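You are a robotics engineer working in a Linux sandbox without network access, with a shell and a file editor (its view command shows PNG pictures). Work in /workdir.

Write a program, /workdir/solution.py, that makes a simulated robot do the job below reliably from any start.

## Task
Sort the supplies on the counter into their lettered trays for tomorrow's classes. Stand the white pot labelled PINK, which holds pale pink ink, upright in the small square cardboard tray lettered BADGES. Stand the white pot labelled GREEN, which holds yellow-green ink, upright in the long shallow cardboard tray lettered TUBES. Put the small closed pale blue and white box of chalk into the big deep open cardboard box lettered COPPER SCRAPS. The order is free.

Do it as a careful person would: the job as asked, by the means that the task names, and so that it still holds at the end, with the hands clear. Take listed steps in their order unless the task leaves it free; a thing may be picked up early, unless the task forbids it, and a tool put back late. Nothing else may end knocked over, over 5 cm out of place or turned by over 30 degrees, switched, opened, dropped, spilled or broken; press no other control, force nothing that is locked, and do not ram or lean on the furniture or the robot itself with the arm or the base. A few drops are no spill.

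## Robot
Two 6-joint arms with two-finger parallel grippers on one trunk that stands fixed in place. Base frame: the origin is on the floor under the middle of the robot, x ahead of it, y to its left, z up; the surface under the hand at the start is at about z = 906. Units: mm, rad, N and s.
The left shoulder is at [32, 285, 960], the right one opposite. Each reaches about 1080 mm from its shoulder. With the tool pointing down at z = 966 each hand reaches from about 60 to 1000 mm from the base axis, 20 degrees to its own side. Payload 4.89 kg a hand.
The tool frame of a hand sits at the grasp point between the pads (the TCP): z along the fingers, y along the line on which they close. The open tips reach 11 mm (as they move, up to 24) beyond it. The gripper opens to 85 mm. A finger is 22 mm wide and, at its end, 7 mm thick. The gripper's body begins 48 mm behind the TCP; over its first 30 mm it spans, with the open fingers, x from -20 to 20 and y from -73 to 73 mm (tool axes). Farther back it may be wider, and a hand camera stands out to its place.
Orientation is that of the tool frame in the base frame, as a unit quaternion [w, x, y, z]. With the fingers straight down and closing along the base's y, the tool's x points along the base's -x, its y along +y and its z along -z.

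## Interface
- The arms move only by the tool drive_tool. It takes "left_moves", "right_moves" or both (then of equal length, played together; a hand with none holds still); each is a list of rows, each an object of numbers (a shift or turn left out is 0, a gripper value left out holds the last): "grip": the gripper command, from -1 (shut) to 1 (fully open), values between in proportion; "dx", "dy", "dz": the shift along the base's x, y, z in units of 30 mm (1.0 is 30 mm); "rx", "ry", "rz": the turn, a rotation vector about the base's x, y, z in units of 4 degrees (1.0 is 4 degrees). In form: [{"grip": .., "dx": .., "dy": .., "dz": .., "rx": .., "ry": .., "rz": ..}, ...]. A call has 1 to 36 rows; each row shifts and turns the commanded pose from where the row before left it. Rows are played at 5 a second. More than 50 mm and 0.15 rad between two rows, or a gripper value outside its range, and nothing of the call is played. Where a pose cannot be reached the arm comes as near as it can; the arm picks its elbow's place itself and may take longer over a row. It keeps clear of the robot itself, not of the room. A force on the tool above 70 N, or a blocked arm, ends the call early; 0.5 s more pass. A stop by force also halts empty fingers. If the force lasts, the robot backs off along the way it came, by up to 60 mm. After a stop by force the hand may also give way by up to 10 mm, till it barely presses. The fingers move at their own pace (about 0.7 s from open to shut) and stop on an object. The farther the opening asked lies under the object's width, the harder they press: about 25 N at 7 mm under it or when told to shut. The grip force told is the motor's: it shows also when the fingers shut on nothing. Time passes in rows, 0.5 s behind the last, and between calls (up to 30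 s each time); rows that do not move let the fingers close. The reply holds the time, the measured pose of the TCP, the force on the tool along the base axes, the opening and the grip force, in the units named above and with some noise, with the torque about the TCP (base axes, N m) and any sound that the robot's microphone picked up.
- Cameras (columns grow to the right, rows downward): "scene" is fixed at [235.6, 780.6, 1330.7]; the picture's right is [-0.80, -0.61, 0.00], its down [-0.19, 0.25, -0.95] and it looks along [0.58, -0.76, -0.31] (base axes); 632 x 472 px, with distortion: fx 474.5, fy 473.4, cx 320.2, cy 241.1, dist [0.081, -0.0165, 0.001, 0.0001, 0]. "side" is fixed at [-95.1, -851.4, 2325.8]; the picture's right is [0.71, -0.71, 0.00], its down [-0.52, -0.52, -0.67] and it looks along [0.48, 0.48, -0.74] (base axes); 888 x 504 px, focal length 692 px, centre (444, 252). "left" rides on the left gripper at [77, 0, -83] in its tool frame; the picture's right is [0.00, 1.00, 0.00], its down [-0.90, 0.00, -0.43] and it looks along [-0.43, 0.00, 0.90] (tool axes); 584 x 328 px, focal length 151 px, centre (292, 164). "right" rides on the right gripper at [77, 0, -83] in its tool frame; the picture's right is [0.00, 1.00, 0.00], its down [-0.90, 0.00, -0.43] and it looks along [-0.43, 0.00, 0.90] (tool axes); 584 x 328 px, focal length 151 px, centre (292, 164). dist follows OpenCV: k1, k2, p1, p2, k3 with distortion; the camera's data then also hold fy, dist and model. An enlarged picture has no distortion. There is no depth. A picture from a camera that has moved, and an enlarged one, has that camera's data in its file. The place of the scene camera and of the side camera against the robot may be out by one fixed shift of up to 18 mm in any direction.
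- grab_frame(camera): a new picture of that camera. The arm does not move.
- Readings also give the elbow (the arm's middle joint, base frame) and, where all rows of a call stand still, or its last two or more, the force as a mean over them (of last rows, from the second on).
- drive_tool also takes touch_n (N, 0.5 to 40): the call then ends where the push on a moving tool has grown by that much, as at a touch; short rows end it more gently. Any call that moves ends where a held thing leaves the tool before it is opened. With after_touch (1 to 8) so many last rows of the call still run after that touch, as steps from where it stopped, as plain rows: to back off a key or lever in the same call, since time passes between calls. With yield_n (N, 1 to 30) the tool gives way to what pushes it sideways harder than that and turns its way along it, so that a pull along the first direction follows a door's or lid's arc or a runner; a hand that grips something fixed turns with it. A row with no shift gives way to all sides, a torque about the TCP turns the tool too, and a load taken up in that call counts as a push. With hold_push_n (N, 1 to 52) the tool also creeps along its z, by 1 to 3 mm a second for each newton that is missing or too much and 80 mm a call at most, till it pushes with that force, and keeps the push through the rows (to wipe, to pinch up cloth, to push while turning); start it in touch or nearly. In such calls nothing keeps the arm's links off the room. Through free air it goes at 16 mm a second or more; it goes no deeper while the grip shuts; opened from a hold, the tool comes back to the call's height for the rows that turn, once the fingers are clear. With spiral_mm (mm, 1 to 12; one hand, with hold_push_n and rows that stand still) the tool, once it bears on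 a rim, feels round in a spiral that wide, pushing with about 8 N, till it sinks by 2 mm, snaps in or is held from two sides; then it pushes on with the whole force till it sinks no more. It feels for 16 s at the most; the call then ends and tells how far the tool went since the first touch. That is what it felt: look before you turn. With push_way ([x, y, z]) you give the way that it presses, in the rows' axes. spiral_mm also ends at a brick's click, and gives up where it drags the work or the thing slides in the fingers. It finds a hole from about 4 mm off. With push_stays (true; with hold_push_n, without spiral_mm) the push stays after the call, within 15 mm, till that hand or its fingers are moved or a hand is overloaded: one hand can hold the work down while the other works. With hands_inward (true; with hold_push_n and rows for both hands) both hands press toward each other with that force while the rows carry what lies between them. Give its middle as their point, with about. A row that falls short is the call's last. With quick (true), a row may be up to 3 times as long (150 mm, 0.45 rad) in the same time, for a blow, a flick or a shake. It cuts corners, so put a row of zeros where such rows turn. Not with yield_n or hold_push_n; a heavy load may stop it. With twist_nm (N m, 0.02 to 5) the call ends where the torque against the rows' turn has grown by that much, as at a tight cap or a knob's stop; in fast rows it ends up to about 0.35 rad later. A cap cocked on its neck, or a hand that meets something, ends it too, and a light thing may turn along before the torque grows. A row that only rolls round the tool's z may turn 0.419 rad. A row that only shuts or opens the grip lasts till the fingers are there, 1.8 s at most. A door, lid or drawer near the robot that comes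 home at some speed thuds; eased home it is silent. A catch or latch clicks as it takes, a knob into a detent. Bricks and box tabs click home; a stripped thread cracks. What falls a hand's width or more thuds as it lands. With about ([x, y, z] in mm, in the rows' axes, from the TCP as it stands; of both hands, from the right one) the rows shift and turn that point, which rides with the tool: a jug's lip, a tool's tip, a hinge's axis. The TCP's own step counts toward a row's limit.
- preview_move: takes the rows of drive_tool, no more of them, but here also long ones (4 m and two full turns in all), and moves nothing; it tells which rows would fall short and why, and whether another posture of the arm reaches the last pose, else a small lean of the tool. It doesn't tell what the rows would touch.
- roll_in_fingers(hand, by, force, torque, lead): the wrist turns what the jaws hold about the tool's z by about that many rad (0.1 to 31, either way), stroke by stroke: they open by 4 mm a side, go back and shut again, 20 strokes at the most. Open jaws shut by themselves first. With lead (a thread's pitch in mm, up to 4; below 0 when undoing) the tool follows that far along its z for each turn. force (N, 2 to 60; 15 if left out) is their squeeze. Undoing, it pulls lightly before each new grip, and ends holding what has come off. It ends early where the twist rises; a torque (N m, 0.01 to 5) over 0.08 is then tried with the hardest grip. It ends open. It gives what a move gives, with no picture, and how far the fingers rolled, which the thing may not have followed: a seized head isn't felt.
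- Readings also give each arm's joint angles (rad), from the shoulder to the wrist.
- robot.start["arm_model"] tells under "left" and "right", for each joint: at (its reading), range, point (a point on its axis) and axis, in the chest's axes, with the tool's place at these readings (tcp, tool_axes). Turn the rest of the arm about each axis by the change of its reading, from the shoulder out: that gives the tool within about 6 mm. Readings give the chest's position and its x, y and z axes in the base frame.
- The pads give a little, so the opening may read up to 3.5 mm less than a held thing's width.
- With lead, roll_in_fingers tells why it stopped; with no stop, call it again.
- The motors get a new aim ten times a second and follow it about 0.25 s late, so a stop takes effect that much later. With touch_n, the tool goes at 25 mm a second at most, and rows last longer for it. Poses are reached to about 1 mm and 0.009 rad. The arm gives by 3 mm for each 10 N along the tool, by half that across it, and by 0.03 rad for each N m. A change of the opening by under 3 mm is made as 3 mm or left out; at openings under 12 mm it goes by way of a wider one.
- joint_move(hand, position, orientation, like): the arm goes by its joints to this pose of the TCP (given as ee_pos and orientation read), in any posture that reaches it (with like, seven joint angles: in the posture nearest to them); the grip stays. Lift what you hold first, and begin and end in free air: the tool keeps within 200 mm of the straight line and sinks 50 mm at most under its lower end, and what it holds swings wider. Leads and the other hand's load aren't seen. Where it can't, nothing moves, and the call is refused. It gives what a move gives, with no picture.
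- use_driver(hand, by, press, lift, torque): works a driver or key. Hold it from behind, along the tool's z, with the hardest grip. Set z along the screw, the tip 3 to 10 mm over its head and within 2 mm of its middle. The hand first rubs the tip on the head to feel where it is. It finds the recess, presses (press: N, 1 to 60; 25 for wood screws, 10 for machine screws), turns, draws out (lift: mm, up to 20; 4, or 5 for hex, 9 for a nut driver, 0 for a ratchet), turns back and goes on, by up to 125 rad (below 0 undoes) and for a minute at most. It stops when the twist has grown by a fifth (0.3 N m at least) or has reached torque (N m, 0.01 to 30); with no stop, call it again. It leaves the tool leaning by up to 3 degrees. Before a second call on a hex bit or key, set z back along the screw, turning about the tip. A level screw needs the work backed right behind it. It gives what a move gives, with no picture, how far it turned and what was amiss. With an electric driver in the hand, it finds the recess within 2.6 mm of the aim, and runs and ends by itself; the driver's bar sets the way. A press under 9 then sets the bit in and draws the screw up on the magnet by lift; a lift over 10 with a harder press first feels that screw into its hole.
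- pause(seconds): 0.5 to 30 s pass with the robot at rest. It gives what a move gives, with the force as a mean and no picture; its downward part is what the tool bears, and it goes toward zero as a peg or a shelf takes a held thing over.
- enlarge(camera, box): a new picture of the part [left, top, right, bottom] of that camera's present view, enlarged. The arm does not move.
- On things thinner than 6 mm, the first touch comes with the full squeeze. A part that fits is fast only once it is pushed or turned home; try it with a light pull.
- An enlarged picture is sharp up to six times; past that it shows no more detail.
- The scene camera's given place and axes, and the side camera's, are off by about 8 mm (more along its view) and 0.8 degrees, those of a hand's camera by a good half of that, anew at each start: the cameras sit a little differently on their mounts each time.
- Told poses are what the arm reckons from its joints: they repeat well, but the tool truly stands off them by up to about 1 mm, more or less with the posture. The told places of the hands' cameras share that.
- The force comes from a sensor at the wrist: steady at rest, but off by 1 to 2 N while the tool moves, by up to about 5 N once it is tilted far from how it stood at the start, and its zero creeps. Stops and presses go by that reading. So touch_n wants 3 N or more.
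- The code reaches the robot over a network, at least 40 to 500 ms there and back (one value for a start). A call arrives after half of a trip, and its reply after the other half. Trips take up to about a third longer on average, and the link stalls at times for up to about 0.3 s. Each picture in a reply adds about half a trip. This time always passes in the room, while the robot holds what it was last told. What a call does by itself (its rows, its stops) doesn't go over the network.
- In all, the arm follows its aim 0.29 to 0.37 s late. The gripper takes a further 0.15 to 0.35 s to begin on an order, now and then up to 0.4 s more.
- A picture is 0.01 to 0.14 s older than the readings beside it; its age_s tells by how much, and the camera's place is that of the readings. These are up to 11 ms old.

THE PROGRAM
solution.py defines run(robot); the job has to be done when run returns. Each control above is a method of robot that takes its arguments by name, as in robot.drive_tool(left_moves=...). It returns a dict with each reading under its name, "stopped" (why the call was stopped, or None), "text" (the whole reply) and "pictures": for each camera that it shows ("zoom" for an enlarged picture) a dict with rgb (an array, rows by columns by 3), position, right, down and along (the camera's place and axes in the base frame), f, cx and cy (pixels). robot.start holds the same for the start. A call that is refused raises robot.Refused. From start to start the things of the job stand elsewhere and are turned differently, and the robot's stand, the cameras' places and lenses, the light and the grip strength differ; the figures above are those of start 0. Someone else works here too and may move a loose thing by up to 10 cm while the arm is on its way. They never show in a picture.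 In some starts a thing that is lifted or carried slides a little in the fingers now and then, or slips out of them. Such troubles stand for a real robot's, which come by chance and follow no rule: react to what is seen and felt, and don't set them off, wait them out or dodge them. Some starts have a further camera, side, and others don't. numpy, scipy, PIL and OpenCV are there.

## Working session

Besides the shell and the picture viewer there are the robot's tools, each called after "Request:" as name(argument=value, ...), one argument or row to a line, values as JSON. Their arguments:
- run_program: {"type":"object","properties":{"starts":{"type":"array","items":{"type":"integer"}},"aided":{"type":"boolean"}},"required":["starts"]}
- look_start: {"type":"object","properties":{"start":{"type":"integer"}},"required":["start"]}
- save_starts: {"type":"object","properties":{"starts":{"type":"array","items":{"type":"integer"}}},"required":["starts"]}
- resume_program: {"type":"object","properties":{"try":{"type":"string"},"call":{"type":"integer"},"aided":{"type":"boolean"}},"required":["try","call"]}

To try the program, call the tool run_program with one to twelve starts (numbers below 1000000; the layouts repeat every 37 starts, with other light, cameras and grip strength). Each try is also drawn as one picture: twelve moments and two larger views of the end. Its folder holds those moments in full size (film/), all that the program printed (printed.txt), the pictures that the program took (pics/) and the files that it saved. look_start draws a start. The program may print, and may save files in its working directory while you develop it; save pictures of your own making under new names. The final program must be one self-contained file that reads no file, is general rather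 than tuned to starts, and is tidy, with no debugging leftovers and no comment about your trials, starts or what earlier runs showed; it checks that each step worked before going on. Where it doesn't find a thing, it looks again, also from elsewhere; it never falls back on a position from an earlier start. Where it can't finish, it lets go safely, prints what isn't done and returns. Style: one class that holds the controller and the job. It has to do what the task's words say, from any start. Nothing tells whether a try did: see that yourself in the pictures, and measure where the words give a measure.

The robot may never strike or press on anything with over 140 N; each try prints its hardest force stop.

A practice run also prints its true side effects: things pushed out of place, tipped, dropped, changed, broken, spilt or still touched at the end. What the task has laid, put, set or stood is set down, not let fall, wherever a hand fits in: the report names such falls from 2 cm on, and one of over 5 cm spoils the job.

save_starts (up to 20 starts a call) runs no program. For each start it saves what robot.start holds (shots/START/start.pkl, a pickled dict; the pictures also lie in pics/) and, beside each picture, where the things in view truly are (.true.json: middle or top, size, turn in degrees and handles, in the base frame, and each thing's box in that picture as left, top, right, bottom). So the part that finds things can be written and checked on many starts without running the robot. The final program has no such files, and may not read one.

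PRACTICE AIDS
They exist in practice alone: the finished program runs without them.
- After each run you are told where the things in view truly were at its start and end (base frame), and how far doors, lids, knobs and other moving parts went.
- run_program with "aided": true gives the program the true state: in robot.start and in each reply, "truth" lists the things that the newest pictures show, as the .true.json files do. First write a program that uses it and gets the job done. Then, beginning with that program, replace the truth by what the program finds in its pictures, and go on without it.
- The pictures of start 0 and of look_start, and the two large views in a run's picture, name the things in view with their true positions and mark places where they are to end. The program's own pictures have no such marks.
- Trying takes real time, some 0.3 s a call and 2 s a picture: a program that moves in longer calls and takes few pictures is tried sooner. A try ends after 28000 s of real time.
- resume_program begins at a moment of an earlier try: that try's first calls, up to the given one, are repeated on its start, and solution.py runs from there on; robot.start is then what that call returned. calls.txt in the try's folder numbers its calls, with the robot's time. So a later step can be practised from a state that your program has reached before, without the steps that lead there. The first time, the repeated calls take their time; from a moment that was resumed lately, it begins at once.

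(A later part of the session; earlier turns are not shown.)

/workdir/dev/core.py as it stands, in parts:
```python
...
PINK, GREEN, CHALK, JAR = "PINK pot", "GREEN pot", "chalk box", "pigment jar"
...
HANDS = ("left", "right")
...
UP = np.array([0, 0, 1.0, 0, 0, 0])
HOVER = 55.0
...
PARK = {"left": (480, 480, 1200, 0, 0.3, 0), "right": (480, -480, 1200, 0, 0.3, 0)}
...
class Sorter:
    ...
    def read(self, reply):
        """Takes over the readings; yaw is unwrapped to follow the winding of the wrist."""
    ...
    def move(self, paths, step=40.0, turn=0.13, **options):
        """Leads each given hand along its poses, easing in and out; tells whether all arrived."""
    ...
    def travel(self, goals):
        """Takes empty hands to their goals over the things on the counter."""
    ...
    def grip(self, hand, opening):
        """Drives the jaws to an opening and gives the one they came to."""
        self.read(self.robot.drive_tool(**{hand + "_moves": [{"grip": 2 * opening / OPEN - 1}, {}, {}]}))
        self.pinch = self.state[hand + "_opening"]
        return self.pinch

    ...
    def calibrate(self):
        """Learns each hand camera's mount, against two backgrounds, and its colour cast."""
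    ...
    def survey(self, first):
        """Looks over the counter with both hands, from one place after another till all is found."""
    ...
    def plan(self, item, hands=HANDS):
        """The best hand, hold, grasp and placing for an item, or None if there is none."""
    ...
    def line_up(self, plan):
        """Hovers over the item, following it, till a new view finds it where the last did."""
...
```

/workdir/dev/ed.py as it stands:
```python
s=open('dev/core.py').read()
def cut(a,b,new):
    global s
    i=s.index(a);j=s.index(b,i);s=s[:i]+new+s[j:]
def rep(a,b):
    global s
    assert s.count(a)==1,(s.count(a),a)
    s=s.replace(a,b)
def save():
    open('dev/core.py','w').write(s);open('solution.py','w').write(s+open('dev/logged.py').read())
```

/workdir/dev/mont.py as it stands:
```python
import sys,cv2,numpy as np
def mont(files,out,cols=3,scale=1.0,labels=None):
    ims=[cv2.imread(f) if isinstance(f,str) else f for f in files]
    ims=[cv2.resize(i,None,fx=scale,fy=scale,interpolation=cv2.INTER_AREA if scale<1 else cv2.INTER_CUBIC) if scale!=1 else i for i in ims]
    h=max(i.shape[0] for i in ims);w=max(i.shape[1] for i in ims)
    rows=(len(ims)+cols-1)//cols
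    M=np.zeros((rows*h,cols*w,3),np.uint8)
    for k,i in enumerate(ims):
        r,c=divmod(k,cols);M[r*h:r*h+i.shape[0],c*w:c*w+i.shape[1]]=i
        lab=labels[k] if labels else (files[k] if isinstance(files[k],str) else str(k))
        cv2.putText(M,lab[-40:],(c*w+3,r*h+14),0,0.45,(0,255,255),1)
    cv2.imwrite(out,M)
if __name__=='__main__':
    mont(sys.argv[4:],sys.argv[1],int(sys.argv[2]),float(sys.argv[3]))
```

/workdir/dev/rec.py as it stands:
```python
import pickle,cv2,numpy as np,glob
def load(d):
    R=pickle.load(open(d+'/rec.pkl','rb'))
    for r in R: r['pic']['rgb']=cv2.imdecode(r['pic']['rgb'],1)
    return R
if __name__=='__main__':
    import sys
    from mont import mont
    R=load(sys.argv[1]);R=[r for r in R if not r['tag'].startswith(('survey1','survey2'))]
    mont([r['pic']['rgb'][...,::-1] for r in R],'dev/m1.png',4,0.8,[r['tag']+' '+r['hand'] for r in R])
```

Request:
run_program(
  starts=[25,26,27,28,29,30,31,32,33,34,35,36],
)

```text
start 25: the program ran to its end; ended at 226 s after 99 calls; force stops 0; side effects: none; picture: runs/014_start25/film.png
truly, at the start (base frame, mm): mixing pot middle [666.0, 28.0, 946.0], turned 35.0 degrees; badge box top [923.0, 115.0, 910.0], turned -133.0 degrees; mixing pot middle [773.0, -340.0, 946.0], turned 135.0 degrees; tube box top [1030.0, -221.0, 910.0], turned 174.0 degrees; chalk box middle [648.0, 194.0, 943.0], turned -15.0 degrees; small cardboard box top [950.0, 370.0, 910.0], turned 180.0 degrees; pigment jar middle [705.0, 311.0, 953.0], turned 180.0 degrees
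truly, at the end (base frame, mm): mixing pot middle [924.0, 118.0, 950.0], turned 41.0 degrees; badge box top [923.0, 115.0, 910.0], turned -133.0 degrees; mixing pot middle [981.0, -213.0, 950.0], turned 157.0 degrees; tube box top [1030.0, -221.0, 910.0], turned 174.0 degrees; chalk box middle [950.0, 372.0, 952.0], turned 37.0 degrees; small cardboard box top [950.0, 370.0, 910.0], turned 180.0 degrees; pigment jar middle [705.0, 311.0, 953.0], turned 180.0 degrees
Done: both pots and the chalk box are in their trays.

start 26: the program ran to its end; ended at 190 s after 92 calls; force stops 0; side effects: none; picture: runs/014_start26/film.png
truly, at the start (base frame, mm): mixing pot middle [719.0, -43.0, 946.0], turned 180.0 degrees; badge box top [954.0, 12.0, 910.0], turned -175.0 degrees; mixing pot middle [843.0, -213.0, 946.0], turned 162.0 degrees; tube box top [1074.0, -249.0, 910.0], turned 3.0 degrees; chalk box middle [768.0, 112.0, 943.0], turned 38.0 degrees; small cardboard box top [1000.0, 320.0, 910.0], turned 180.0 degrees; pigment jar middle [755.0, 261.0, 953.0], turned 180.0 degrees
truly, at the end (base frame, mm): mixing pot middle [955.0, 14.0, 950.0], turned -175.0 degrees; badge box top [954.0, 12.0, 910.0], turned -175.0 degrees; mixing pot middle [1021.0, -252.0, 950.0], turned 171.0 degrees; tube box top [1074.0, -249.0, 910.0], turned 3.0 degrees; chalk box middle [973.0, 321.0, 952.0], turned 28.0 degrees; pigment jar middle [755.0, 261.0, 953.0], turned 180.0 degrees
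Done: both pots and the chalk box are in their trays.

start 27: the program ran to its end; ended at 320 s after 122 calls; force stops 0; side effects: none; picture: runs/014_start27/film.png
truly, at the start (base frame, mm): mixing pot middle [742.0, -85.0, 946.0], turned -7.0 degrees; badge box top [989.0, 52.0, 910.0], turned -127.0 degrees; mixing pot middle [711.0, -424.0, 946.0], turned 139.0 degrees; tube box top [1026.0, -227.0, 910.0], turned -171.0 degrees; chalk box middle [793.0, 52.0, 943.0], turned -129.0 degrees; pigment jar middle [705.0, 261.0, 953.0], turned 180.0 degrees
truly, at the end (base frame, mm): mixing pot middle [989.0, 49.0, 950.0], turned -3.0 degrees; badge box top [989.0, 52.0, 910.0], turned -127.0 degrees; mixing pot middle [966.0, -244.0, 950.0], turned 131.0 degrees; tube box top [1026.0, -227.0, 910.0], turned -171.0 degrees; chalk box middle [953.0, 317.0, 952.0], turned -152.0 degrees; pigment jar middle [705.0, 261.0, 953.0], turned 180.0 degrees
Done: both pots and the chalk box are in their trays.

start 28: the program ran to its end; ended at 222 s after 100 calls; force stops 0; side effects: none; picture: runs/014_start28/film.png
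truly, at the start (base frame, mm): mixing pot middle [800.0, -78.0, 946.0], turned -174.0 degrees; badge box top [1021.0, 59.0, 910.0], turned -102.0 degrees; mixing pot middle [736.0, -421.0, 946.0], turned -102.0 degrees; tube box top [1029.0, -252.0, 910.0], turned -126.0 degrees; chalk box middle [693.0, 62.0, 943.0], turned 95.0 degrees; small cardboard box top [950.0, 320.0, 910.0], turned 180.0 degrees; pigment jar middle [705.0, 261.0, 953.0], turned 180.0 degrees
truly, at the end (base frame, mm): mixing pot middle [1021.0, 59.0, 950.0], turned 172.0 degrees; badge box top [1021.0, 59.0, 910.0], turned -102.0 degrees; mixing pot middle [1016.0, -276.0, 950.0], turned -95.0 degrees; tube box top [1029.0, -252.0, 910.0], turned -126.0 degrees; chalk box middle [956.0, 317.0, 952.0], turned 157.0 degrees; small cardboard box top [950.0, 320.0, 910.0], turned 180.0 degrees; pigment jar middle [705.0, 261.0, 953.0], turned 180.0 degrees
truly, parts that move: eleventh small brayer roller turns from 0 (shut) to 360 (open) degrees: -0 at the start, -0 to -0 on the way, -0 at the end
Done: both pots and the chalk box are in their trays.

start 29: the program ran to its end; ended at 202 s after 90 calls; force stops 0; side effects: none; picture: runs/014_start29/film.png
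truly, at the start (base frame, mm): mixing pot middle [821.0, -201.0, 946.0], turned 157.0 degrees; badge box top [795.0, -15.0, 910.0], turned 8.0 degrees; mixing pot middle [789.0, -400.0, 946.0], turned -171.0 degrees; tube box top [1013.0, -300.0, 910.0], turned 90.0 degrees; chalk box middle [992.0, 119.0, 943.0], turned -72.0 degrees; small cardboard box top [1000.0, 370.0, 910.0], turned 180.0 degrees; pigment jar middle [755.0, 311.0, 953.0], turned -180.0 degrees; badge box middle [795.0, -15.0, 926.0], turned 8.0 degrees
truly, at the end (base frame, mm): mixing pot middle [796.0, -16.0, 950.0], turned 178.0 degrees; badge box top [795.0, -15.0, 910.0], turned 8.0 degrees; mixing pot middle [1014.0, -303.0, 950.0], turned -163.0 degrees; tube box top [1013.0, -300.0, 910.0], turned 90.0 degrees; chalk box middle [992.0, 119.0, 943.0], turned -72.0 degrees; small cardboard box top [1000.0, 371.0, 910.0], turned 180.0 degrees; pigment jar middle [755.0, 311.0, 953.0], turned -180.0 degrees; badge box middle [795.0, -15.0, 926.0], turned 8.0 degrees
truly, parts that move: eleventh small brayer roller turns from 0 (shut) to 360 (open) degrees: -0 at the start, -0 to -0 on the way, -0 at the end
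Not done: the chalk box was not seen standing in the COPPER SCRAPS box.

start 30: the program ran to its end; ended at 236 s after 99 calls; force stops 0; side effects: none; picture: runs/014_start30/film.png
truly, at the start (base frame, mm): mixing pot middle [791.0, -71.0, 946.0], turned 4.0 degrees; badge box top [1010.0, 6.0, 910.0], turned -159.0 degrees; mixing pot middle [794.0, -429.0, 946.0], turned -72.0 degrees; tube box top [1077.0, -299.0, 910.0], turned 5.0 degrees; chalk box middle [653.0, 17.0, 943.0], turned -89.0 degrees; small cardboard box top [950.0, 320.0, 910.0], turned 180.0 degrees; pigment jar middle [705.0, 261.0, 953.0], turned 180.0 degrees
truly, at the end (base frame, mm): mixing pot middle [1014.0, 7.0, 950.0], turned 8.0 degrees; badge box top [1010.0, 6.0, 910.0], turned -159.0 degrees; mixing pot middle [1022.0, -303.0, 950.0], turned -49.0 degrees; tube box top [1077.0, -299.0, 910.0], turned 5.0 degrees; chalk box middle [958.0, 321.0, 952.0], turned -24.0 degrees; pigment jar middle [705.0, 261.0, 953.0], turned 180.0 degrees
Done: both pots and the chalk box are in their trays.

start 31: the program ran to its end; ended at 312 s after 132 calls; force stops 0; side effects: chalk box broken; picture: runs/014_start31/film.png
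truly, at the start (base frame, mm): mixing pot middle [757.0, -71.0, 946.0], turned 76.0 degrees; badge box top [932.0, 58.0, 910.0], turned -140.0 degrees; mixing pot middle [795.0, -446.0, 946.0], turned -82.0 degrees; tube box top [1052.0, -357.0, 910.0], turned 33.0 degrees; chalk box middle [726.0, 87.0, 943.0], turned 126.0 degrees; small cardboard box top [950.0, 320.0, 910.0], turned 180.0 degrees; pigment jar middle [705.0, 261.0, 953.0], turned 180.0 degrees; copper plate middle [926.0, 296.0, 914.0], turned 128.0 degrees; small cardboard box middle [950.0, 320.0, 968.0], turned 180.0 degrees
truly, at the end (base frame, mm): mixing pot middle [931.0, 52.0, 950.0], turned 77.0 degrees; badge box top [932.0, 58.0, 910.0], turned -140.0 degrees; mixing pot middle [1024.0, -378.0, 950.0], turned -78.0 degrees; tube box top [1052.0, -357.0, 910.0], turned 33.0 degrees; chalk box middle [951.0, 315.0, 952.0], turned 158.0 degrees; small cardboard box top [950.0, 320.0, 910.0], turned 180.0 degrees; pigment jar middle [705.0, 261.0, 953.0], turned 180.0 degrees
Done: both pots and the chalk box are in their trays.

start 32: the program ran to its end; ended at 233 s after 99 calls; force stops 0; side effects: none; picture: runs/014_start32/film.png
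truly, at the start (base frame, mm): mixing pot middle [797.0, -112.0, 946.0], turned -153.0 degrees; badge box top [980.0, 89.0, 910.0], turned 169.0 degrees; mixing pot middle [803.0, -384.0, 946.0], turned -77.0 degrees; tube box top [998.0, -248.0, 910.0], turned 103.0 degrees; chalk box middle [670.0, 138.0, 943.0], turned -176.0 degrees; pigment jar middle [705.0, 311.0, 953.0], turned 180.0 degrees
truly, at the end (base frame, mm): mixing pot middle [980.0, 92.0, 950.0], turned -158.0 degrees; badge box top [980.0, 89.0, 910.0], turned 169.0 degrees; mixing pot middle [1008.0, -245.0, 950.0], turned -64.0 degrees; tube box top [998.0, -248.0, 910.0], turned 103.0 degrees; chalk box middle [953.0, 375.0, 952.0], turned -152.0 degrees; pigment jar middle [705.0, 311.0, 953.0], turned 180.0 degrees
Done: both pots and the chalk box are in their trays.

start 33: the program ran to its end; ended at 279 s after 114 calls; force stops 0; side effects: none; picture: runs/014_start33/film.png
truly, at the start (base frame, mm): mixing pot middle [797.0, -70.0, 946.0], turned -104.0 degrees; badge box top [891.0, 132.0, 910.0], turned -2.0 degrees; mixing pot middle [793.0, -363.0, 946.0], turned -18.0 degrees; tube box top [999.0, -234.0, 910.0], turned 80.0 degrees; chalk box middle [707.0, 93.0, 943.0], turned 25.0 degrees; pigment jar middle [705.0, 311.0, 953.0], turned 180.0 degrees; badge box middle [891.0, 132.0, 926.0], turned -2.0 degrees; copper plate middle [927.0, 346.0, 914.0], turned 128.0 degrees
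truly, at the end (base frame, mm): mixing pot middle [896.0, 131.0, 950.0], turned -84.0 degrees; badge box top [891.0, 132.0, 910.0], turned -2.0 degrees; mixing pot middle [1005.0, -238.0, 950.0], turned -17.0 degrees; tube box top [999.0, -234.0, 910.0], turned 80.0 degrees; chalk box middle [955.0, 367.0, 952.0], turned 29.0 degrees; pigment jar middle [705.0, 311.0, 953.0], turned 180.0 degrees; badge box middle [891.0, 132.0, 926.0], turned -2.0 degrees
Done: both pots and the chalk box are in their trays.

start 34: the program ran to its end; ended at 239 s after 103 calls; force stops 0; side effects: none; picture: runs/014_start34/film.png
truly, at the start (base frame, mm): mixing pot middle [662.0, -56.0, 946.0], turned 22.0 degrees; badge box top [1038.0, 49.0, 910.0], turned -150.0 degrees; mixing pot middle [757.0, -444.0, 946.0], turned 136.0 degrees; tube box top [1017.0, -323.0, 910.0], turned -49.0 degrees; chalk box middle [661.0, 78.0, 943.0], turned 3.0 degrees; pigment jar middle [705.0, 261.0, 953.0], turned 180.0 degrees
truly, at the end (base frame, mm): mixing pot middle [1038.0, 48.0, 950.0], turned 26.0 degrees; badge box top [1038.0, 49.0, 910.0], turned -150.0 degrees; mixing pot middle [1020.0, -327.0, 950.0], turned 145.0 degrees; tube box top [1017.0, -323.0, 910.0], turned -49.0 degrees; chalk box middle [954.0, 319.0, 952.0], turned 28.0 degrees; pigment jar middle [705.0, 261.0, 953.0], turned 180.0 degrees
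Done: both pots and the chalk box are in their trays.

start 35: the program ran to its end; ended at 198 s after 97 calls; force stops 0; side effects: none; picture: runs/014_start35/film.png
truly, at the start (base frame, mm): mixing pot middle [749.0, -91.0, 946.0], turned 16.0 degrees; badge box top [855.0, 82.0, 910.0], turned 94.0 degrees; mixing pot middle [811.0, -321.0, 946.0], turned 110.0 degrees; tube box top [1058.0, -250.0, 910.0], turned 115.0 degrees; chalk box middle [659.0, 111.0, 943.0], turned 15.0 degrees; small cardboard box top [950.0, 320.0, 910.0], turned 180.0 degrees; pigment jar middle [705.0, 261.0, 953.0], turned 180.0 degrees; badge box middle [855.0, 82.0, 926.0], turned 94.0 degrees; stirring stick middle [830.0, -630.0, 902.0], turned -175.0 degrees
truly, at the end (base frame, mm): mixing pot middle [857.0, 80.0, 950.0], turned 35.0 degrees; badge box top [855.0, 82.0, 910.0], turned 94.0 degrees; mixing pot middle [1035.0, -203.0, 950.0], turned 116.0 degrees; tube box top [1058.0, -250.0, 910.0], turned 115.0 degrees; chalk box middle [956.0, 317.0, 952.0], turned 28.0 degrees; small cardboard box top [950.0, 320.0, 910.0], turned 180.0 degrees; pigment jar middle [705.0, 261.0, 953.0], turned 180.0 degrees; badge box middle [855.0, 82.0, 926.0], turned 94.0 degrees
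truly, parts that move: eleventh small brayer roller turns from 0 (shut) to 360 (open) degrees: -0 at the start, -0 to -0 on the way, -0 at the end
Done: both pots and the chalk box are in their trays.

start 36: the program ran to its end; ended at 201 s after 94 calls; force stops 0; side effects: none; picture: runs/014_start36/film.png
truly, at the start (base frame, mm): mixing pot middle [684.0, -56.0, 946.0], turned 18.0 degrees; badge box top [892.0, 87.0, 910.0], turned 51.0 degrees; mixing pot middle [690.0, -239.0, 946.0], turned -133.0 degrees; tube box top [927.0, -205.0, 910.0], turned 108.0 degrees; chalk box middle [694.0, 177.0, 943.0], turned 34.0 degrees; small cardboard box top [950.0, 370.0, 910.0], turned 180.0 degrees; pigment jar middle [705.0, 311.0, 953.0], turned 180.0 degrees
truly, at the end (base frame, mm): mixing pot middle [889.0, 84.0, 950.0], turned 22.0 degrees; badge box top [892.0, 87.0, 910.0], turned 51.0 degrees; mixing pot middle [923.0, -206.0, 950.0], turned -139.0 degrees; tube box top [927.0, -205.0, 910.0], turned 108.0 degrees; chalk box middle [952.0, 367.0, 952.0], turned 28.0 degrees; small cardboard box top [950.0, 370.0, 910.0], turned 180.0 degrees; pigment jar middle [705.0, 311.0, 953.0], turned 180.0 degrees; badge box middle [892.0, 87.0, 926.0], turned 51.0 degrees
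Done: both pots and the chalk box are in their trays.
```

View /workdir/runs/014_start29/film.png

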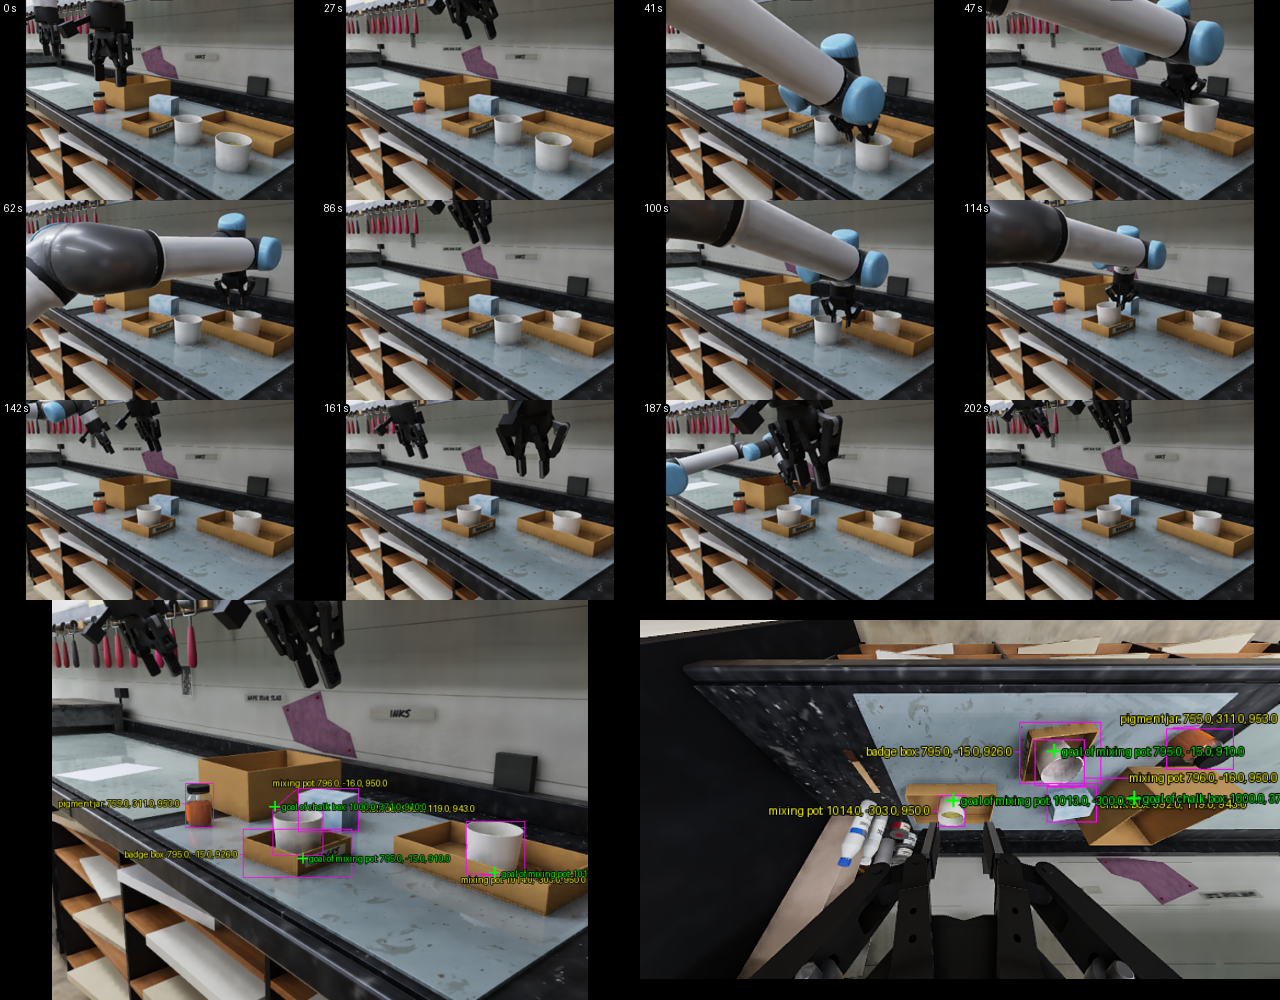

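View /workdir/runs/014_start31/film.png

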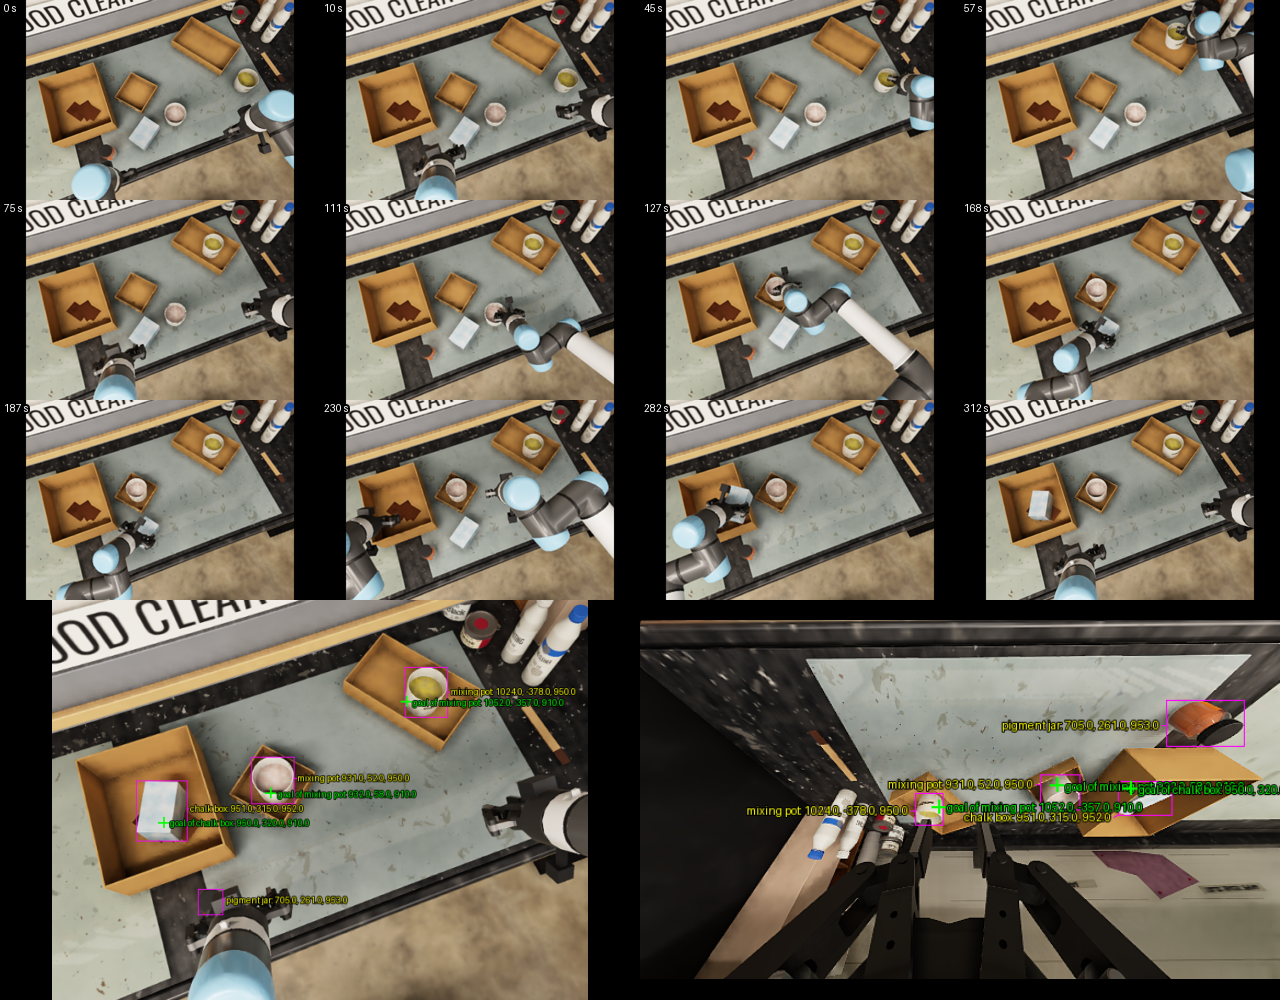

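```bash
cd /workdir && ls runs/014_start31; cut -c1-140 runs/014_start31/calls.txt | sed -n 60,135p; cat dev/util.py; cat dev/show.py
```

```text
calls.txt
film
film.png
pics
printed.txt
solution.py
60 122.9 s grab_frame
61 127.0 s drive_tool
62 129.4 s drive_tool
63 131.2 s drive_tool
64 133.1 s drive_tool
65 141.0 s drive_tool
66 141.2 s grab_frame
67 141.5 s enlarge
68 141.8 s grab_frame
69 142.2 s enlarge
70 157.7 s drive_tool
71 159.1 s drive_tool
72 165.6 s drive_tool
73 165.7 s grab_frame
74 167.9 s drive_tool
75 168.1 s grab_frame
76 170.4 s drive_tool
77 174.0 s drive_tool
78 174.2 s grab_frame
79 177.0 s drive_tool
80 178.6 s drive_tool
81 180.3 s drive_tool
82 180.5 s grab_frame
83 183.7 s drive_tool
84 185.3 s drive_tool
85 187.2 s drive_tool
86 193.7 s drive_tool
87 193.8 s grab_frame
88 194.2 s enlarge
89 194.5 s grab_frame
90 194.8 s enlarge
91 213.8 s drive_tool
92 215.2 s drive_tool
93 221.7 s drive_tool
94 221.9 s grab_frame
95 230.2 s drive_tool
96 230.4 s grab_frame
97 230.8 s enlarge
98 231.1 s grab_frame
99 231.4 s enlarge
100 252.3 s drive_tool
101 253.8 s drive_tool
102 260.8 s drive_tool
103 261.0 s grab_frame
104 263.9 s drive_tool
105 267.6 s drive_tool
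106 267.7 s grab_frame
107 269.7 s drive_tool
108 271.8 s drive_tool
109 273.4 s drive_tool
110 273.6 s grab_frame
111 276.6 s drive_tool
112 276.8 s grab_frame
113 279.1 s drive_tool
114 279.2 s grab_frame
115 281.5 s drive_tool
116 281.7 s grab_frame
117 283.9 s drive_tool
118 284.1 s grab_frame
119 286.3 s drive_tool
120 286.5 s grab_frame
121 286.8 s grab_frame
122 288.5 s drive_tool
123 288.7 s grab_frame
124 295.9 s drive_tool
125 299.2 s drive_tool
126 301.0 s drive_tool
127 302.9 s drive_tool
128 310.4 s drive_tool
129 310.6 s grab_frame
130 310.9 s enlarge
131 311.2 s grab_frame
132 311.5 s enlarge
from core import *
from rec import load
import glob,pickle,time,sys
from multiprocessing import Pool
cv2.setNumThreads(1)
np.set_printoptions(suppress=True,linewidth=200,precision=2)
def mk(s=0):
    st=pickle.load(open('shots/%d/start.pkl'%s,'rb'));return Sorter(SimpleNamespace(start=st))
def view(e,r):
    h=r['hand'];e.pose[h]=r['pose'];e.state[h+'_opening']=r['opening'];e.mount[h]=r['mount'];e.glass_tone[h]=r['tone'];e.things=dict(r['things']);e.front=min([t.xy[0] for t in e.things.values()],default=600)
    e.robot.grab_frame=lambda camera:{'pictures':{h:r['pic']}}
    return e.look(h)
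def draw(e,v,rgb,things,k=2):
    im=cv2.resize(rgb[...,::-1],None,fx=k,fy=k,interpolation=cv2.INTER_CUBIC)
    for t in things:
        p=e.model_edges(v,t)[0];P=np.c_[turned(p[:,:2],t.yaw),p[:,2]]+np.r_[t.xy,t.top];s=e.in_sight(v,P,t.name)
        for q,ok in zip(project(v,P),s): cv2.circle(im,tuple(int(x) for x in np.clip((q+.5)*k,-999,9999)),2,(0,255,0) if ok else (0,0,255),-1)
    return im
import sys,cv2,numpy as np
from rec import load
from mont import mont
ims=[];labs=[]
for a in sys.argv[3:]:
    d,ks=a.split(':');R=load('runs/'+d)
    for k in ks.split(','):
        r=R[int(k)];ims.append(r['pic']['rgb'][...,::-1].copy());labs.append(d+' '+k+' '+r['tag'])
mont(ims,'dev/m1.png',int(sys.argv[1]),float(sys.argv[2]),labs)
```

```bash
cd /workdir && python3 - <<'EOF'
import sys;sys.path.insert(0,'dev')
from ed import *
save()
EOF
cat > dev/chalkgrip.py <<'EOF'
import re,glob,numpy as np
for d in sorted(glob.glob('runs/0*')):
    try: L=open(d+'/log.txt').read().split('\n')
    except: continue
    pot=[];ch=[];seq=None
    for l in L:
        m=re.match(r'\d+\.\d [lr] .* o (\S+) (\S+)',l)
        if m:
            o=float(m[1]);f=float(m[2])
            if o<14: pot.append(f)
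            if 60<o<84 and f>2:
                if seq is None: seq=[];ch.append(seq)
                seq.append((o,f))
            elif o>84: seq=None
    print(d[5:],'pot %.0f'%max(pot,default=0),[(s[0],s[1] if len(s)>1 and abs(s[1][1]-s[0][1])>2 else '','max',max(f for o,f in s),'min o',min(o for o,f in s)) for s in ch])
EOF
python3 dev/chalkgrip.py | tr -d "'"
```

```text
004_start0 pot 0 []
004_start1 pot 0 []
004_start10 pot 0 []
004_start13 pot 0 []
004_start14 pot 0 []
004_start18 pot 0 []
004_start2 pot 0 []
004_start5 pot 0 []
004_start8 pot 0 []
004_start9 pot 0 []
005_start4 pot 22 [((79.2, 10.4), , max, 10.6, min o, 79.2)]
005_start6 pot 23 [((79.2, 8.6), , max, 8.7, min o, 78.8)]
005_start7 pot 42 [((78.4, 21.1), , max, 21.4, min o, 78.0)]
006_start11 pot 23 [((78.4, 12.7), , max, 13.0, min o, 78.4)]
006_start12 pot 24 [((78.4, 13.1), , max, 13.3, min o, 78.4)]
006_start15 pot 26 [((79.1, 9.9), , max, 10.2, min o, 78.8)]
006_start16 pot 25 [((78.8, 9.6), , max, 9.6, min o, 78.8)]
006_start17 pot 34 [((78.9, 11.0), , max, 11.0, min o, 78.9), ((78.9, 11.5), , max, 11.6, min o, 78.3)]
006_start19 pot 22 [((78.8, 12.6), , max, 12.6, min o, 78.8), ((78.8, 13.1), , max, 13.2, min o, 78.8)]
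006_start37 pot 31 [((78.8, 11.6), , max, 11.6, min o, 78.4)]
006_start38 pot 43 [((78.8, 16.7), , max, 16.7, min o, 78.4)]
006_start39 pot 31 [((78.8, 12.1), , max, 13.5, min o, 78.8)]
006_start40 pot 21 [((79.2, 8.4), , max, 8.5, min o, 79.2)]
009_start17 pot 35 [((78.0, 19.9), , max, 20.6, min o, 78.0)]
009_start18 pot 23 [((78.3, 17.8), (77.9, 22.3), max, 22.3, min o, 77.9)]
009_start19 pot 22 [((78.5, 21.0), , max, 21.0, min o, 78.1)]
009_start39 pot 31 [((78.4, 18.6), , max, 18.6, min o, 78.4)]
010_start41 pot 23 [((78.8, 14.1), (78.1, 21.6), max, 21.8, min o, 78.1)]
010_start42 pot 22 [((78.4, 20.9), , max, 21.0, min o, 78.0)]
010_start43 pot 35 [((76.4, 21.1), , max, 21.3, min o, 76.0)]
010_start44 pot 44 [((78.4, 24.3), , max, 24.3, min o, 78.4)]
010_start45 pot 29 [((76.7, 17.9), (75.6, 24.5), max, 24.5, min o, 75.2)]
010_start46 pot 24 [((78.4, 18.5), (78.4, 15.3), max, 18.5, min o, 78.4), ((78.8, 14.8), (78.4, 22.5), max, 22.8, min o, 78.4)]
010_start47 pot 34 [((78.4, 19.5), , max, 19.5, min o, 78.4), ((78.4, 19.5), , max, 19.5, min o, 78.4)]
010_start48 pot 43 [((77.7, 23.3), , max, 23.4, min o, 77.1)]
010_start49 pot 22 [((78.4, 13.6), (78.1, 20.1), max, 20.8, min o, 78.1)]
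010_start50 pot 24 [((78.5, 18.8), , max, 18.8, min o, 78.5), ((78.5, 17.9), (77.8, 21.5), max, 21.5, min o, 77.8), ((78.1, 14.9), (77.0, 21.4), max, 22.2, min o, 77.0)]
010_start51 pot 23 [((78.4, 13.4), (78.0, 21.1), max, 22.0, min o, 78.0)]
010_start52 pot 30 [((77.9, 27.5), , max, 27.5, min o, 77.6)]
011_start53 pot 42 [((76.4, 23.8), , max, 24.0, min o, 76.4)]
011_start54 pot 39 [((78.4, 22.1), , max, 22.7, min o, 78.4)]
011_start55 pot 22 [((77.9, 21.2), , max, 21.2, min o, 77.9)]
011_start56 pot 42 [((77.1, 22.5), , max, 22.5, min o, 76.8), ((76.8, 20.1), (77.9, 12.4), max, 21.2, min o, 76.8), ((77.1, 19.9), , max, 20.4, min o, 77.1)]
011_start74 pot 25 [((78.3, 23.4), , max, 23.4, min o, 78.1)]
011_start75 pot 26 [((78.4, 19.5), , max, 20.1, min o, 78.4)]
011_start76 pot 43 [((77.0, 23.7), , max, 24.2, min o, 77.0), ((77.0, 24.2), , max, 24.4, min o, 77.0)]
011_start77 pot 42 [((77.5, 24.7), , max, 24.7, min o, 77.5)]
011_start78 pot 29 [((77.2, 17.2), (76.0, 25.7), max, 25.7, min o, 75.6)]
011_start79 pot 27 [((78.4, 20.0), , max, 20.4, min o, 78.4), ((78.4, 20.1), , max, 20.5, min o, 78.4)]
011_start80 pot 24 [((78.8, 15.0), (78.0, 22.5), max, 23.0, min o, 78.0)]
011_start81 pot 28 [((78.3, 25.9), , max, 26.5, min o, 78.1)]
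012_start82 pot 33 [((78.5, 18.7), , max, 19.4, min o, 77.9)]
012_start83 pot 22 [((78.5, 16.1), (78.5, 21.1), max, 21.5, min o, 78.5)]
012_start84 pot 31 [((78.4, 18.3), , max, 18.3, min o, 78.0)]
012_start85 pot 41 [((78.5, 24.4), , max, 24.4, min o, 78.5)]
012_start86 pot 19 [((78.8, 15.4), (78.4, 19.4), max, 19.8, min o, 78.4)]
012_start87 pot 41 [((75.2, 19.0), , max, 19.0, min o, 75.2)]
012_start88 pot 20 [((78.5, 11.9), (78.0, 18.9), max, 18.9, min o, 78.0)]
012_start89 pot 23 [((78.5, 17.2), (78.1, 22.0), max, 22.3, min o, 78.1)]
012_start90 pot 21 [((78.3, 13.0), (78.0, 19.8), max, 20.0, min o, 78.0)]
012_start91 pot 40 [((78.5, 23.6), , max, 23.7, min o, 77.9)]
012_start92 pot 24 [((77.9, 22.6), , max, 22.6, min o, 77.9)]
012_start93 pot 27 [((78.4, 15.8), (77.2, 23.8), max, 23.8, min o, 77.2)]
013_start111 pot 39 [((77.9, 21.9), , max, 21.9, min o, 77.9)]
013_start112 pot 31 [((77.9, 24.0), , max, 24.0, min o, 77.9)]
013_start113 pot 33 [((78.0, 30.1), , max, 30.1, min o, 77.5)]
013_start114 pot 32 [((75.9, 18.4), , max, 18.4, min o, 75.7)]
013_start115 pot 31 [((78.3, 17.5), (76.8, 25.7), max, 26.1, min o, 76.8)]
013_start20 pot 29 [((77.5, 26.5), , max, 26.5, min o, 77.2)]
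013_start21 pot 42 [((75.6, 23.4), (75.6, 20.9), max, 23.4, min o, 75.6)]
013_start22 pot 42 [((75.9, 24.3), , max, 24.6, min o, 75.9)]
013_start23 pot 38 [((78.5, 21.6), , max, 21.8, min o, 78.5)]
013_start24 pot 42 [((77.5, 21.8), , max, 22.3, min o, 77.5)]
```

Request:
run_program(
  starts=[29,31],
  aided=true,
)

```text
start 29: the program ran to its end; ended at 194 s after 92 calls; force stops 0; side effects: none; picture: runs/015_start29/film.png
truly, at the start (base frame, mm): mixing pot middle [821.0, -201.0, 946.0], turned 157.0 degrees; badge box top [795.0, -15.0, 910.0], turned 8.0 degrees; mixing pot middle [789.0, -400.0, 946.0], turned -171.0 degrees; tube box top [1013.0, -300.0, 910.0], turned 90.0 degrees; chalk box middle [992.0, 119.0, 943.0], turned -72.0 degrees; small cardboard box top [1000.0, 370.0, 910.0], turned 180.0 degrees; pigment jar middle [755.0, 311.0, 953.0], turned -180.0 degrees; badge box middle [795.0, -15.0, 926.0], turned 8.0 degrees
truly, at the end (base frame, mm): mixing pot middle [797.0, -15.0, 950.0], turned 177.0 degrees; badge box top [795.0, -15.0, 910.0], turned 8.0 degrees; mixing pot middle [1015.0, -303.0, 950.0], turned -164.0 degrees; tube box top [1013.0, -300.0, 910.0], turned 90.0 degrees; chalk box middle [992.0, 119.0, 943.0], turned -72.0 degrees; small cardboard box top [1000.0, 370.0, 910.0], turned 180.0 degrees; pigment jar middle [755.0, 311.0, 953.0], turned -180.0 degrees; badge box middle [795.0, -15.0, 926.0], turned 8.0 degrees
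truly, parts that move: eleventh small brayer roller turns from 0 (shut) to 360 (open) degrees: -0 at the start, -0 to -0 on the way, -0 at the end
{'PINK pot': 1, 'GREEN pot': 1, 'chalk box': 1} Not done: the chalk box was not seen standing in the COPPER SCRAPS box.

start 31: the program ran to its end; ended at 298 s after 135 calls; force stops 0; side effects: chalk box broken; picture: runs/015_start31/film.png
truly, at the start (base frame, mm): mixing pot middle [757.0, -71.0, 946.0], turned 76.0 degrees; badge box top [932.0, 58.0, 910.0], turned -140.0 degrees; mixing pot middle [795.0, -446.0, 946.0], turned -82.0 degrees; tube box top [1052.0, -357.0, 910.0], turned 33.0 degrees; chalk box middle [726.0, 87.0, 943.0], turned 126.0 degrees; small cardboard box top [950.0, 320.0, 910.0], turned 180.0 degrees; pigment jar middle [705.0, 261.0, 953.0], turned 180.0 degrees; copper plate middle [926.0, 296.0, 914.0], turned 128.0 degrees; small cardboard box middle [950.0, 320.0, 968.0], turned 180.0 degrees
truly, at the end (base frame, mm): mixing pot middle [931.0, 52.0, 950.0], turned 77.0 degrees; badge box top [932.0, 58.0, 910.0], turned -140.0 degrees; mixing pot middle [1025.0, -378.0, 950.0], turned -80.0 degrees; tube box top [1052.0, -357.0, 910.0], turned 33.0 degrees; chalk box middle [952.0, 315.0, 952.0], turned 157.0 degrees; small cardboard box top [950.0, 320.0, 910.0], turned 180.0 degrees; pigment jar middle [705.0, 261.0, 953.0], turned 180.0 degrees
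{'PINK pot': 1, 'GREEN pot': 1, 'chalk box': 3} Done: both pots and the chalk box are in their trays.
```

```bash
cd /workdir && awk '/TRANSFER chalk/{c++} c>=1' runs/015_start31/log.txt | grep -v "find 4 [^c]\|survey" | cut -c1-150 | head -80; echo; grep "chalk" runs/015_start29/log.txt | head -8;  awk '/TRANSFER chalk/{c++} c>=1' runs/015_start29/log.txt | grep -v "find 4 [^c]\|survey" | cut -c1-200 | head -40
```

```text
TRANSFER chalk box
152.5 r [ 480. -480. 1200.] [0.  0.3 0. ] Fz 0.8 o 36.0 0.1
160.4 l [ 726.   84. 1019.] [ 2.18 -0.63 -0.  ] Fz -0.7 o 85.1 0.1
  pic 34 line_up left
    find 1 chalk box [726.  87.] 126 h75 score 0.98 seen 0.77 err [ 0.4 -0.1] -0.5
162.7 l [ 727.   85. 1012.] [ 2.19 -0.63 -0.  ] Fz -0.1 o 85.1 0.2
166.3 l [728.  85. 964.] [ 2.19 -0.63 -0.  ] Fz -0.8 o 85.1 0.0
  pic 35 look_at_load left    load chalk box sag 0.5 true 0.1 score 0.99 err [ 0.1 -0.3] -0.7
169.2 l [727.  85. 965.] [ 2.19 -0.63 -0.  ] Fz 2.0 o 75.5 16.5
171.5 l [728.  85. 966.] [ 2.19 -0.63  0.  ] Fz 3.0 o 71.5 27.8
   !! ['heard: crack']
173.9 l [728.  85. 986.] [ 2.19 -0.63 -0.  ] Fz -3.9 o 71.5 21.3
      ~ chalk box [727.  86. 964.] 126.0 tilt 0 rel [  1.   0. -22.]
  pic 36 look_at_load left    load chalk box sag 14.3 true 1.3 score 0.98 err [ 3.6 -4.5] -0.8
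PUT DOWN
177.3 l [728.  85. 966.] [ 2.19 -0.63 -0.  ] Fz -3.3 o 71.5 20.7
   !! ['touch']
      ~ chalk box [727.  85. 944.] 126.0 tilt 0 rel [  1.   1. -22.]
179.3 l [728.  84. 966.] [ 2.19 -0.63 -0.  ] Fz -1.0 o 85.1 0.0
181.1 l [ 728.   85. 1021.] [ 2.19 -0.63 -0.  ] Fz -1.1 o 85.1 0.0
187.6 l [ 629.  172. 1260.] [0.   0.45 0.  ] Fz -1.4 o 85.1 0.1
187.6 r [ 630. -270. 1260.] [-0.    0.45 -0.  ] Fz 0.2 o 36.0 0.1
    find 4 chalk box [729.  85.] 125 h75 score 0.61 seen 3.56 err [ 2.1 -0.1] -0.8
  plan chalk box ('left', array([-2.,  0., 58.]), array([ 2.19, -0.63]), array([955.9, 313.2, 973.4,   2.7]), 14)
TRANSFER chalk box
203.3 r [ 479. -480. 1200.] [0.01 0.31 0.01] Fz 0.2 o 36.0 0.1
211.2 l [ 730.   82. 1020.] [ 2.19 -0.62 -0.  ] Fz -1.7 o 85.1 0.0
  pic 41 line_up left
    find 1 chalk box [724.  84.] 126 h75 score 0.54 seen 0.74 err [-2.9 -1.1] -0.4
219.4 l [ 830.  330. 1189.] [-0.3   0.49 -0.  ] Fz -1.5 o 85.1 0.1
219.4 r [ 761.  -90. 1229.] [-0.2   0.39  0.  ] Fz 0.6 o 36.0 0.0
    find 4 chalk box [723.  84.] 127 h75 score 0.57 seen 1.70 err [-4.3 -1.1] 1.1
235.7 l [ 600.   -0. 1200.] [-0.   0.3  0. ] Fz -0.7 o 85.1 0.0
235.7 r [ 619. -450. 1201.] [0.29 0.3  0.  ] Fz 0.2 o 36.0 0.0
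  plan chalk box ('left', array([-2.,  0., 58.]), array([ 2.22, -0.63]), array([956.7, 314. , 973.4,   2.7]), 14)
TRANSFER chalk box
239.9 r [ 481. -480. 1200.] [0.  0.3 0. ] Fz 0.9 o 36.0 0.1
247.6 l [ 723.   83. 1020.] [ 2.22 -0.63  0.  ] Fz -1.4 o 85.1 0.0
  pic 50 line_up left
    find 1 chalk box [724.  84.] 126 h75 score 0.63 seen 0.77 err [-2.8 -1.5] -0.4
250.3 l [ 725.   81. 1012.] [ 2.19 -0.63  0.  ] Fz -0.6 o 85.1 0.0
254.0 l [725.  82. 964.] [ 2.19 -0.62  0.  ] Fz -0.8 o 85.1 0.1
  pic 51 look_at_load left    load chalk box sag 8.7 true 0.6 score 0.99 err [ 2.7 -2.2] -1.0
256.1 l [725.  83. 965.] [ 2.19 -0.62 -0.  ] Fz 1.2 o 73.3 3.3
      ~ chalk box [725.  83. 943.] 125.0 tilt 0 rel [  0.   0. -22.]
258.0 l [725.  83. 966.] [ 2.19 -0.63 -0.  ] Fz 1.8 o 71.2 26.7
260.3 l [725.  83. 986.] [ 2.19 -0.63 -0.  ] Fz -2.9 o 71.5 20.7
      ~ chalk box [725.  83. 964.] 125.0 tilt 0 rel [  0.   0. -22.]
  pic 52 look_at_load left    load chalk box sag 10.5 true 1.2 score 0.96 err [ 2.3 -3.5] -0.7
263.5 l [ 767.  126. 1123.] [ 2.29 -0.62 -0.  ] Fz -3.7 o 71.5 21.2
      ~ chalk box [ 767.  126. 1101.] 131.0 tilt 0 rel [  1.   0. -22.]
  pic 53 look_at_load left    load chalk box sag 10.6 true 1.5 score 0.94 err [ 2.5 -2.9] -0.5
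265.8 l [ 815.  172. 1137.] [ 2.4  -0.63  0.  ] Fz -3.5 o 71.5 21.5
      ~ chalk box [ 814.  172. 1115.] 138.0 tilt 0 rel [  1.   1. -22.]
  pic 54 look_at_load left    load chalk box sag 10.7 true 1.3 score 0.94 err [ 3.8 -2. ] -1.1
268.2 l [ 862.  220. 1137.] [ 2.52 -0.63 -0.  ] Fz -4.1 o 71.5 21.6
      ~ chalk box [ 861.  220. 1115.] 144.0 tilt 0 rel [  0.   1. -22.]
  pic 55 look_at_load left    load chalk box sag 10.4 true 1.1 score 0.96 err [ 3.7 -1.9] -0.6
270.6 l [ 910.  267. 1137.] [ 2.64 -0.63 -0.  ] Fz -3.7 o 71.5 21.2
      ~ chalk box [ 909.  267. 1115.] 151.0 tilt 0 rel [  1.   0. -22.]
  pic 56 look_at_load left    load chalk box sag 10.6 true 1.4 score 0.96 err [ 4.  -1.8] -0.5
273.0 l [ 957.  314. 1137.] [ 2.74 -0.62  0.01] Fz -3.6 o 71.5 21.0
      ~ chalk box [ 956.  313. 1115.] 157.0 tilt 1 rel [  1.   1. -22.]
  pic 57 look_at_load left    load chalk box sag 10.8 true 0.9 score 0.93 err [ 4.4 -1.8] -0.6
  pic 58 look_at_load left    load chalk box sag 10.7 true 0.9 score 0.95 err [ 4.2 -1.9] -0.4
275.2 l [ 952.  316. 1136.] [ 2.75 -0.63 -0.  ] Fz -3.9 o 71.5 21.2
      ~ chalk box [ 951.  316. 1115.] 157.0 tilt 0 rel [  1.   0. -22.]
  pic 59 look_at_load left    load chalk box sag 10.3 true 0.6 score 0.97 err [ 4.1 -1.7] 0.1
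282.6 l [952. 316. 995.] [ 2.75 -0.63 -0.  ] Fz -3.5 o 71.5 20.7
      ~ chalk box [951. 316. 973.] 157.0 tilt 0 rel [  1.   1. -22.]
285.6 l [952. 316. 974.] [ 2.75 -0.63 -0.  ] Fz -2.9 o 71.5 20.7
   !! ['touch']
      ~ chalk box [951. 316. 952.] 157.0 tilt 0 rel [  0.   1. -22.]
287.5 l [952. 316. 974.] [ 2.75 -0.63 -0.  ] Fz -1.6 o 85.1 0.2
      ~ chalk box [952. 315. 952.] 157.0 tilt 2 rel [ -1.   1. -22.]
289.3 l [ 951.  316. 1029.] [ 2.75 -0.63 -0.  ] Fz -1.3 o 85.1 0.1
296.9 l [ 630.  170. 1259.] [-0.    0.45  0.  ] Fz -1.1 o 85.1 0.1
296.9 r [ 630. -270. 1260.] [-0.    0.45 -0.  ] Fz -0.2 o 36.0 0.0
    find 4 chalk box [956. 310.] 157 h75 score 0.72 seen 2.47 err [ 4.3 -5.4] 0.1
Done: both pots and the chalk box are in their trays.

    find 4 chalk box [987. 118.] 107 h75 score 0.63 seen 4.00 err [-5.4 -1.3] -0.6
  plan chalk box None
    find 4 chalk box [986. 118.] 107 h75 score 0.70 seen 4.00 err [-5.5 -1.3] -0.6
  plan chalk box None
    find 4 chalk box [987. 118.] 107 h75 score 0.71 seen 4.00 err [-5.  -1.1] -0.6
  plan chalk box None
    find 4 chalk box [991. 119.] 108 h75 score 0.78 seen 3.82 err [-1.4  0. ] 0.3
  plan chalk box None
TRANSFER chalk box
170.3 r [ 481. -480. 1199.] [-0.   0.3  0. ] Fz 0.9 o 36.0 0.0
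177.2 l [ 975.  140. 1020.] [ 1.89 -0.63 -0.  ] Fz -0.9 o 85.1 0.2
  pic 41 line_up left
    find 1 chalk box [992. 118.] 108 h75 score 0.96 seen 1.00 err [ 0.2 -1.1] 0.1
180.2 l [ 984.  143. 1019.] [ 1.89 -0.63 -0.  ] Fz -0.7 o 85.1 0.0
  pic 42 line_up left
    find 1 chalk box [992. 118.] 108 h75 score 0.97 seen 1.00 err [ 0.2 -0.8] 0.0
182.2 l [ 984.  143. 1012.] [ 1.88 -0.63  0.  ] Fz -0.4 o 85.1 0.1
185.0 l [984. 143. 982.] [ 1.89 -0.63  0.  ] Fz -0.9 o 85.1 0.1
   !! ['touch']
187.9 l [ 984.  143. 1021.] [ 1.89 -0.63  0.  ] Fz -1.0 o 85.1 0.0
   !! ['left hand out of reach, approached as far as the arm can: row 4 (row 4: joint 3 at its end (1 is at the shoulder); short by 10.0 mm and 0.0 rad)']
193.7 l [ 630.  170. 1261.] [-0.    0.45  0.  ] Fz -1.6 o 85.1 0.2
193.7 r [ 630. -270. 1260.] [ 0.    0.45 -0.  ] Fz 1.1 o 36.0 0.2
    find 4 chalk box [987. 118.] 108 h75 score 0.70 seen 4.00 err [-5.  -1.2] -0.4
  plan chalk box None
Not done: the chalk box was not seen standing in the COPPER SCRAPS box.
```

```bash
cd /workdir && cat > dev/crush.py <<'EOF'

class Crush(Sorter):
    def sort(s):
        s.calibrate();s.survey(0)
        p=s.plan(s.things[CHALK]);h=p.hand
        s.travel({o:PARK[o] for o in HANDS if o!=h})
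        p=s.line_up(p)
        s.move({h:p.grasp+(HOVER-8)*UP},step=10);s.move({h:p.grasp},step=4,touch_n=4)
        out=[]
        for q in (3,4,5,6,7,8,10,12,14,18,25,40,80):
            s.grip(h,80-q);c='crack' in s.state['text']
            out.append('%d:%.1f/%.0f%s'%(q,s.pinch,s.state[h+'_grasp_force'],' CRACK'*c))
            s.grip(h,85)
            if c or 'crack' in s.state['text']: break
        print(np.round(p.hold.lean[0],2),' '.join(out))
def run(robot): Crush(robot).sort()
EOF
cat dev/core.py dev/crush.py > solution.py
```

```text
(no output)
```

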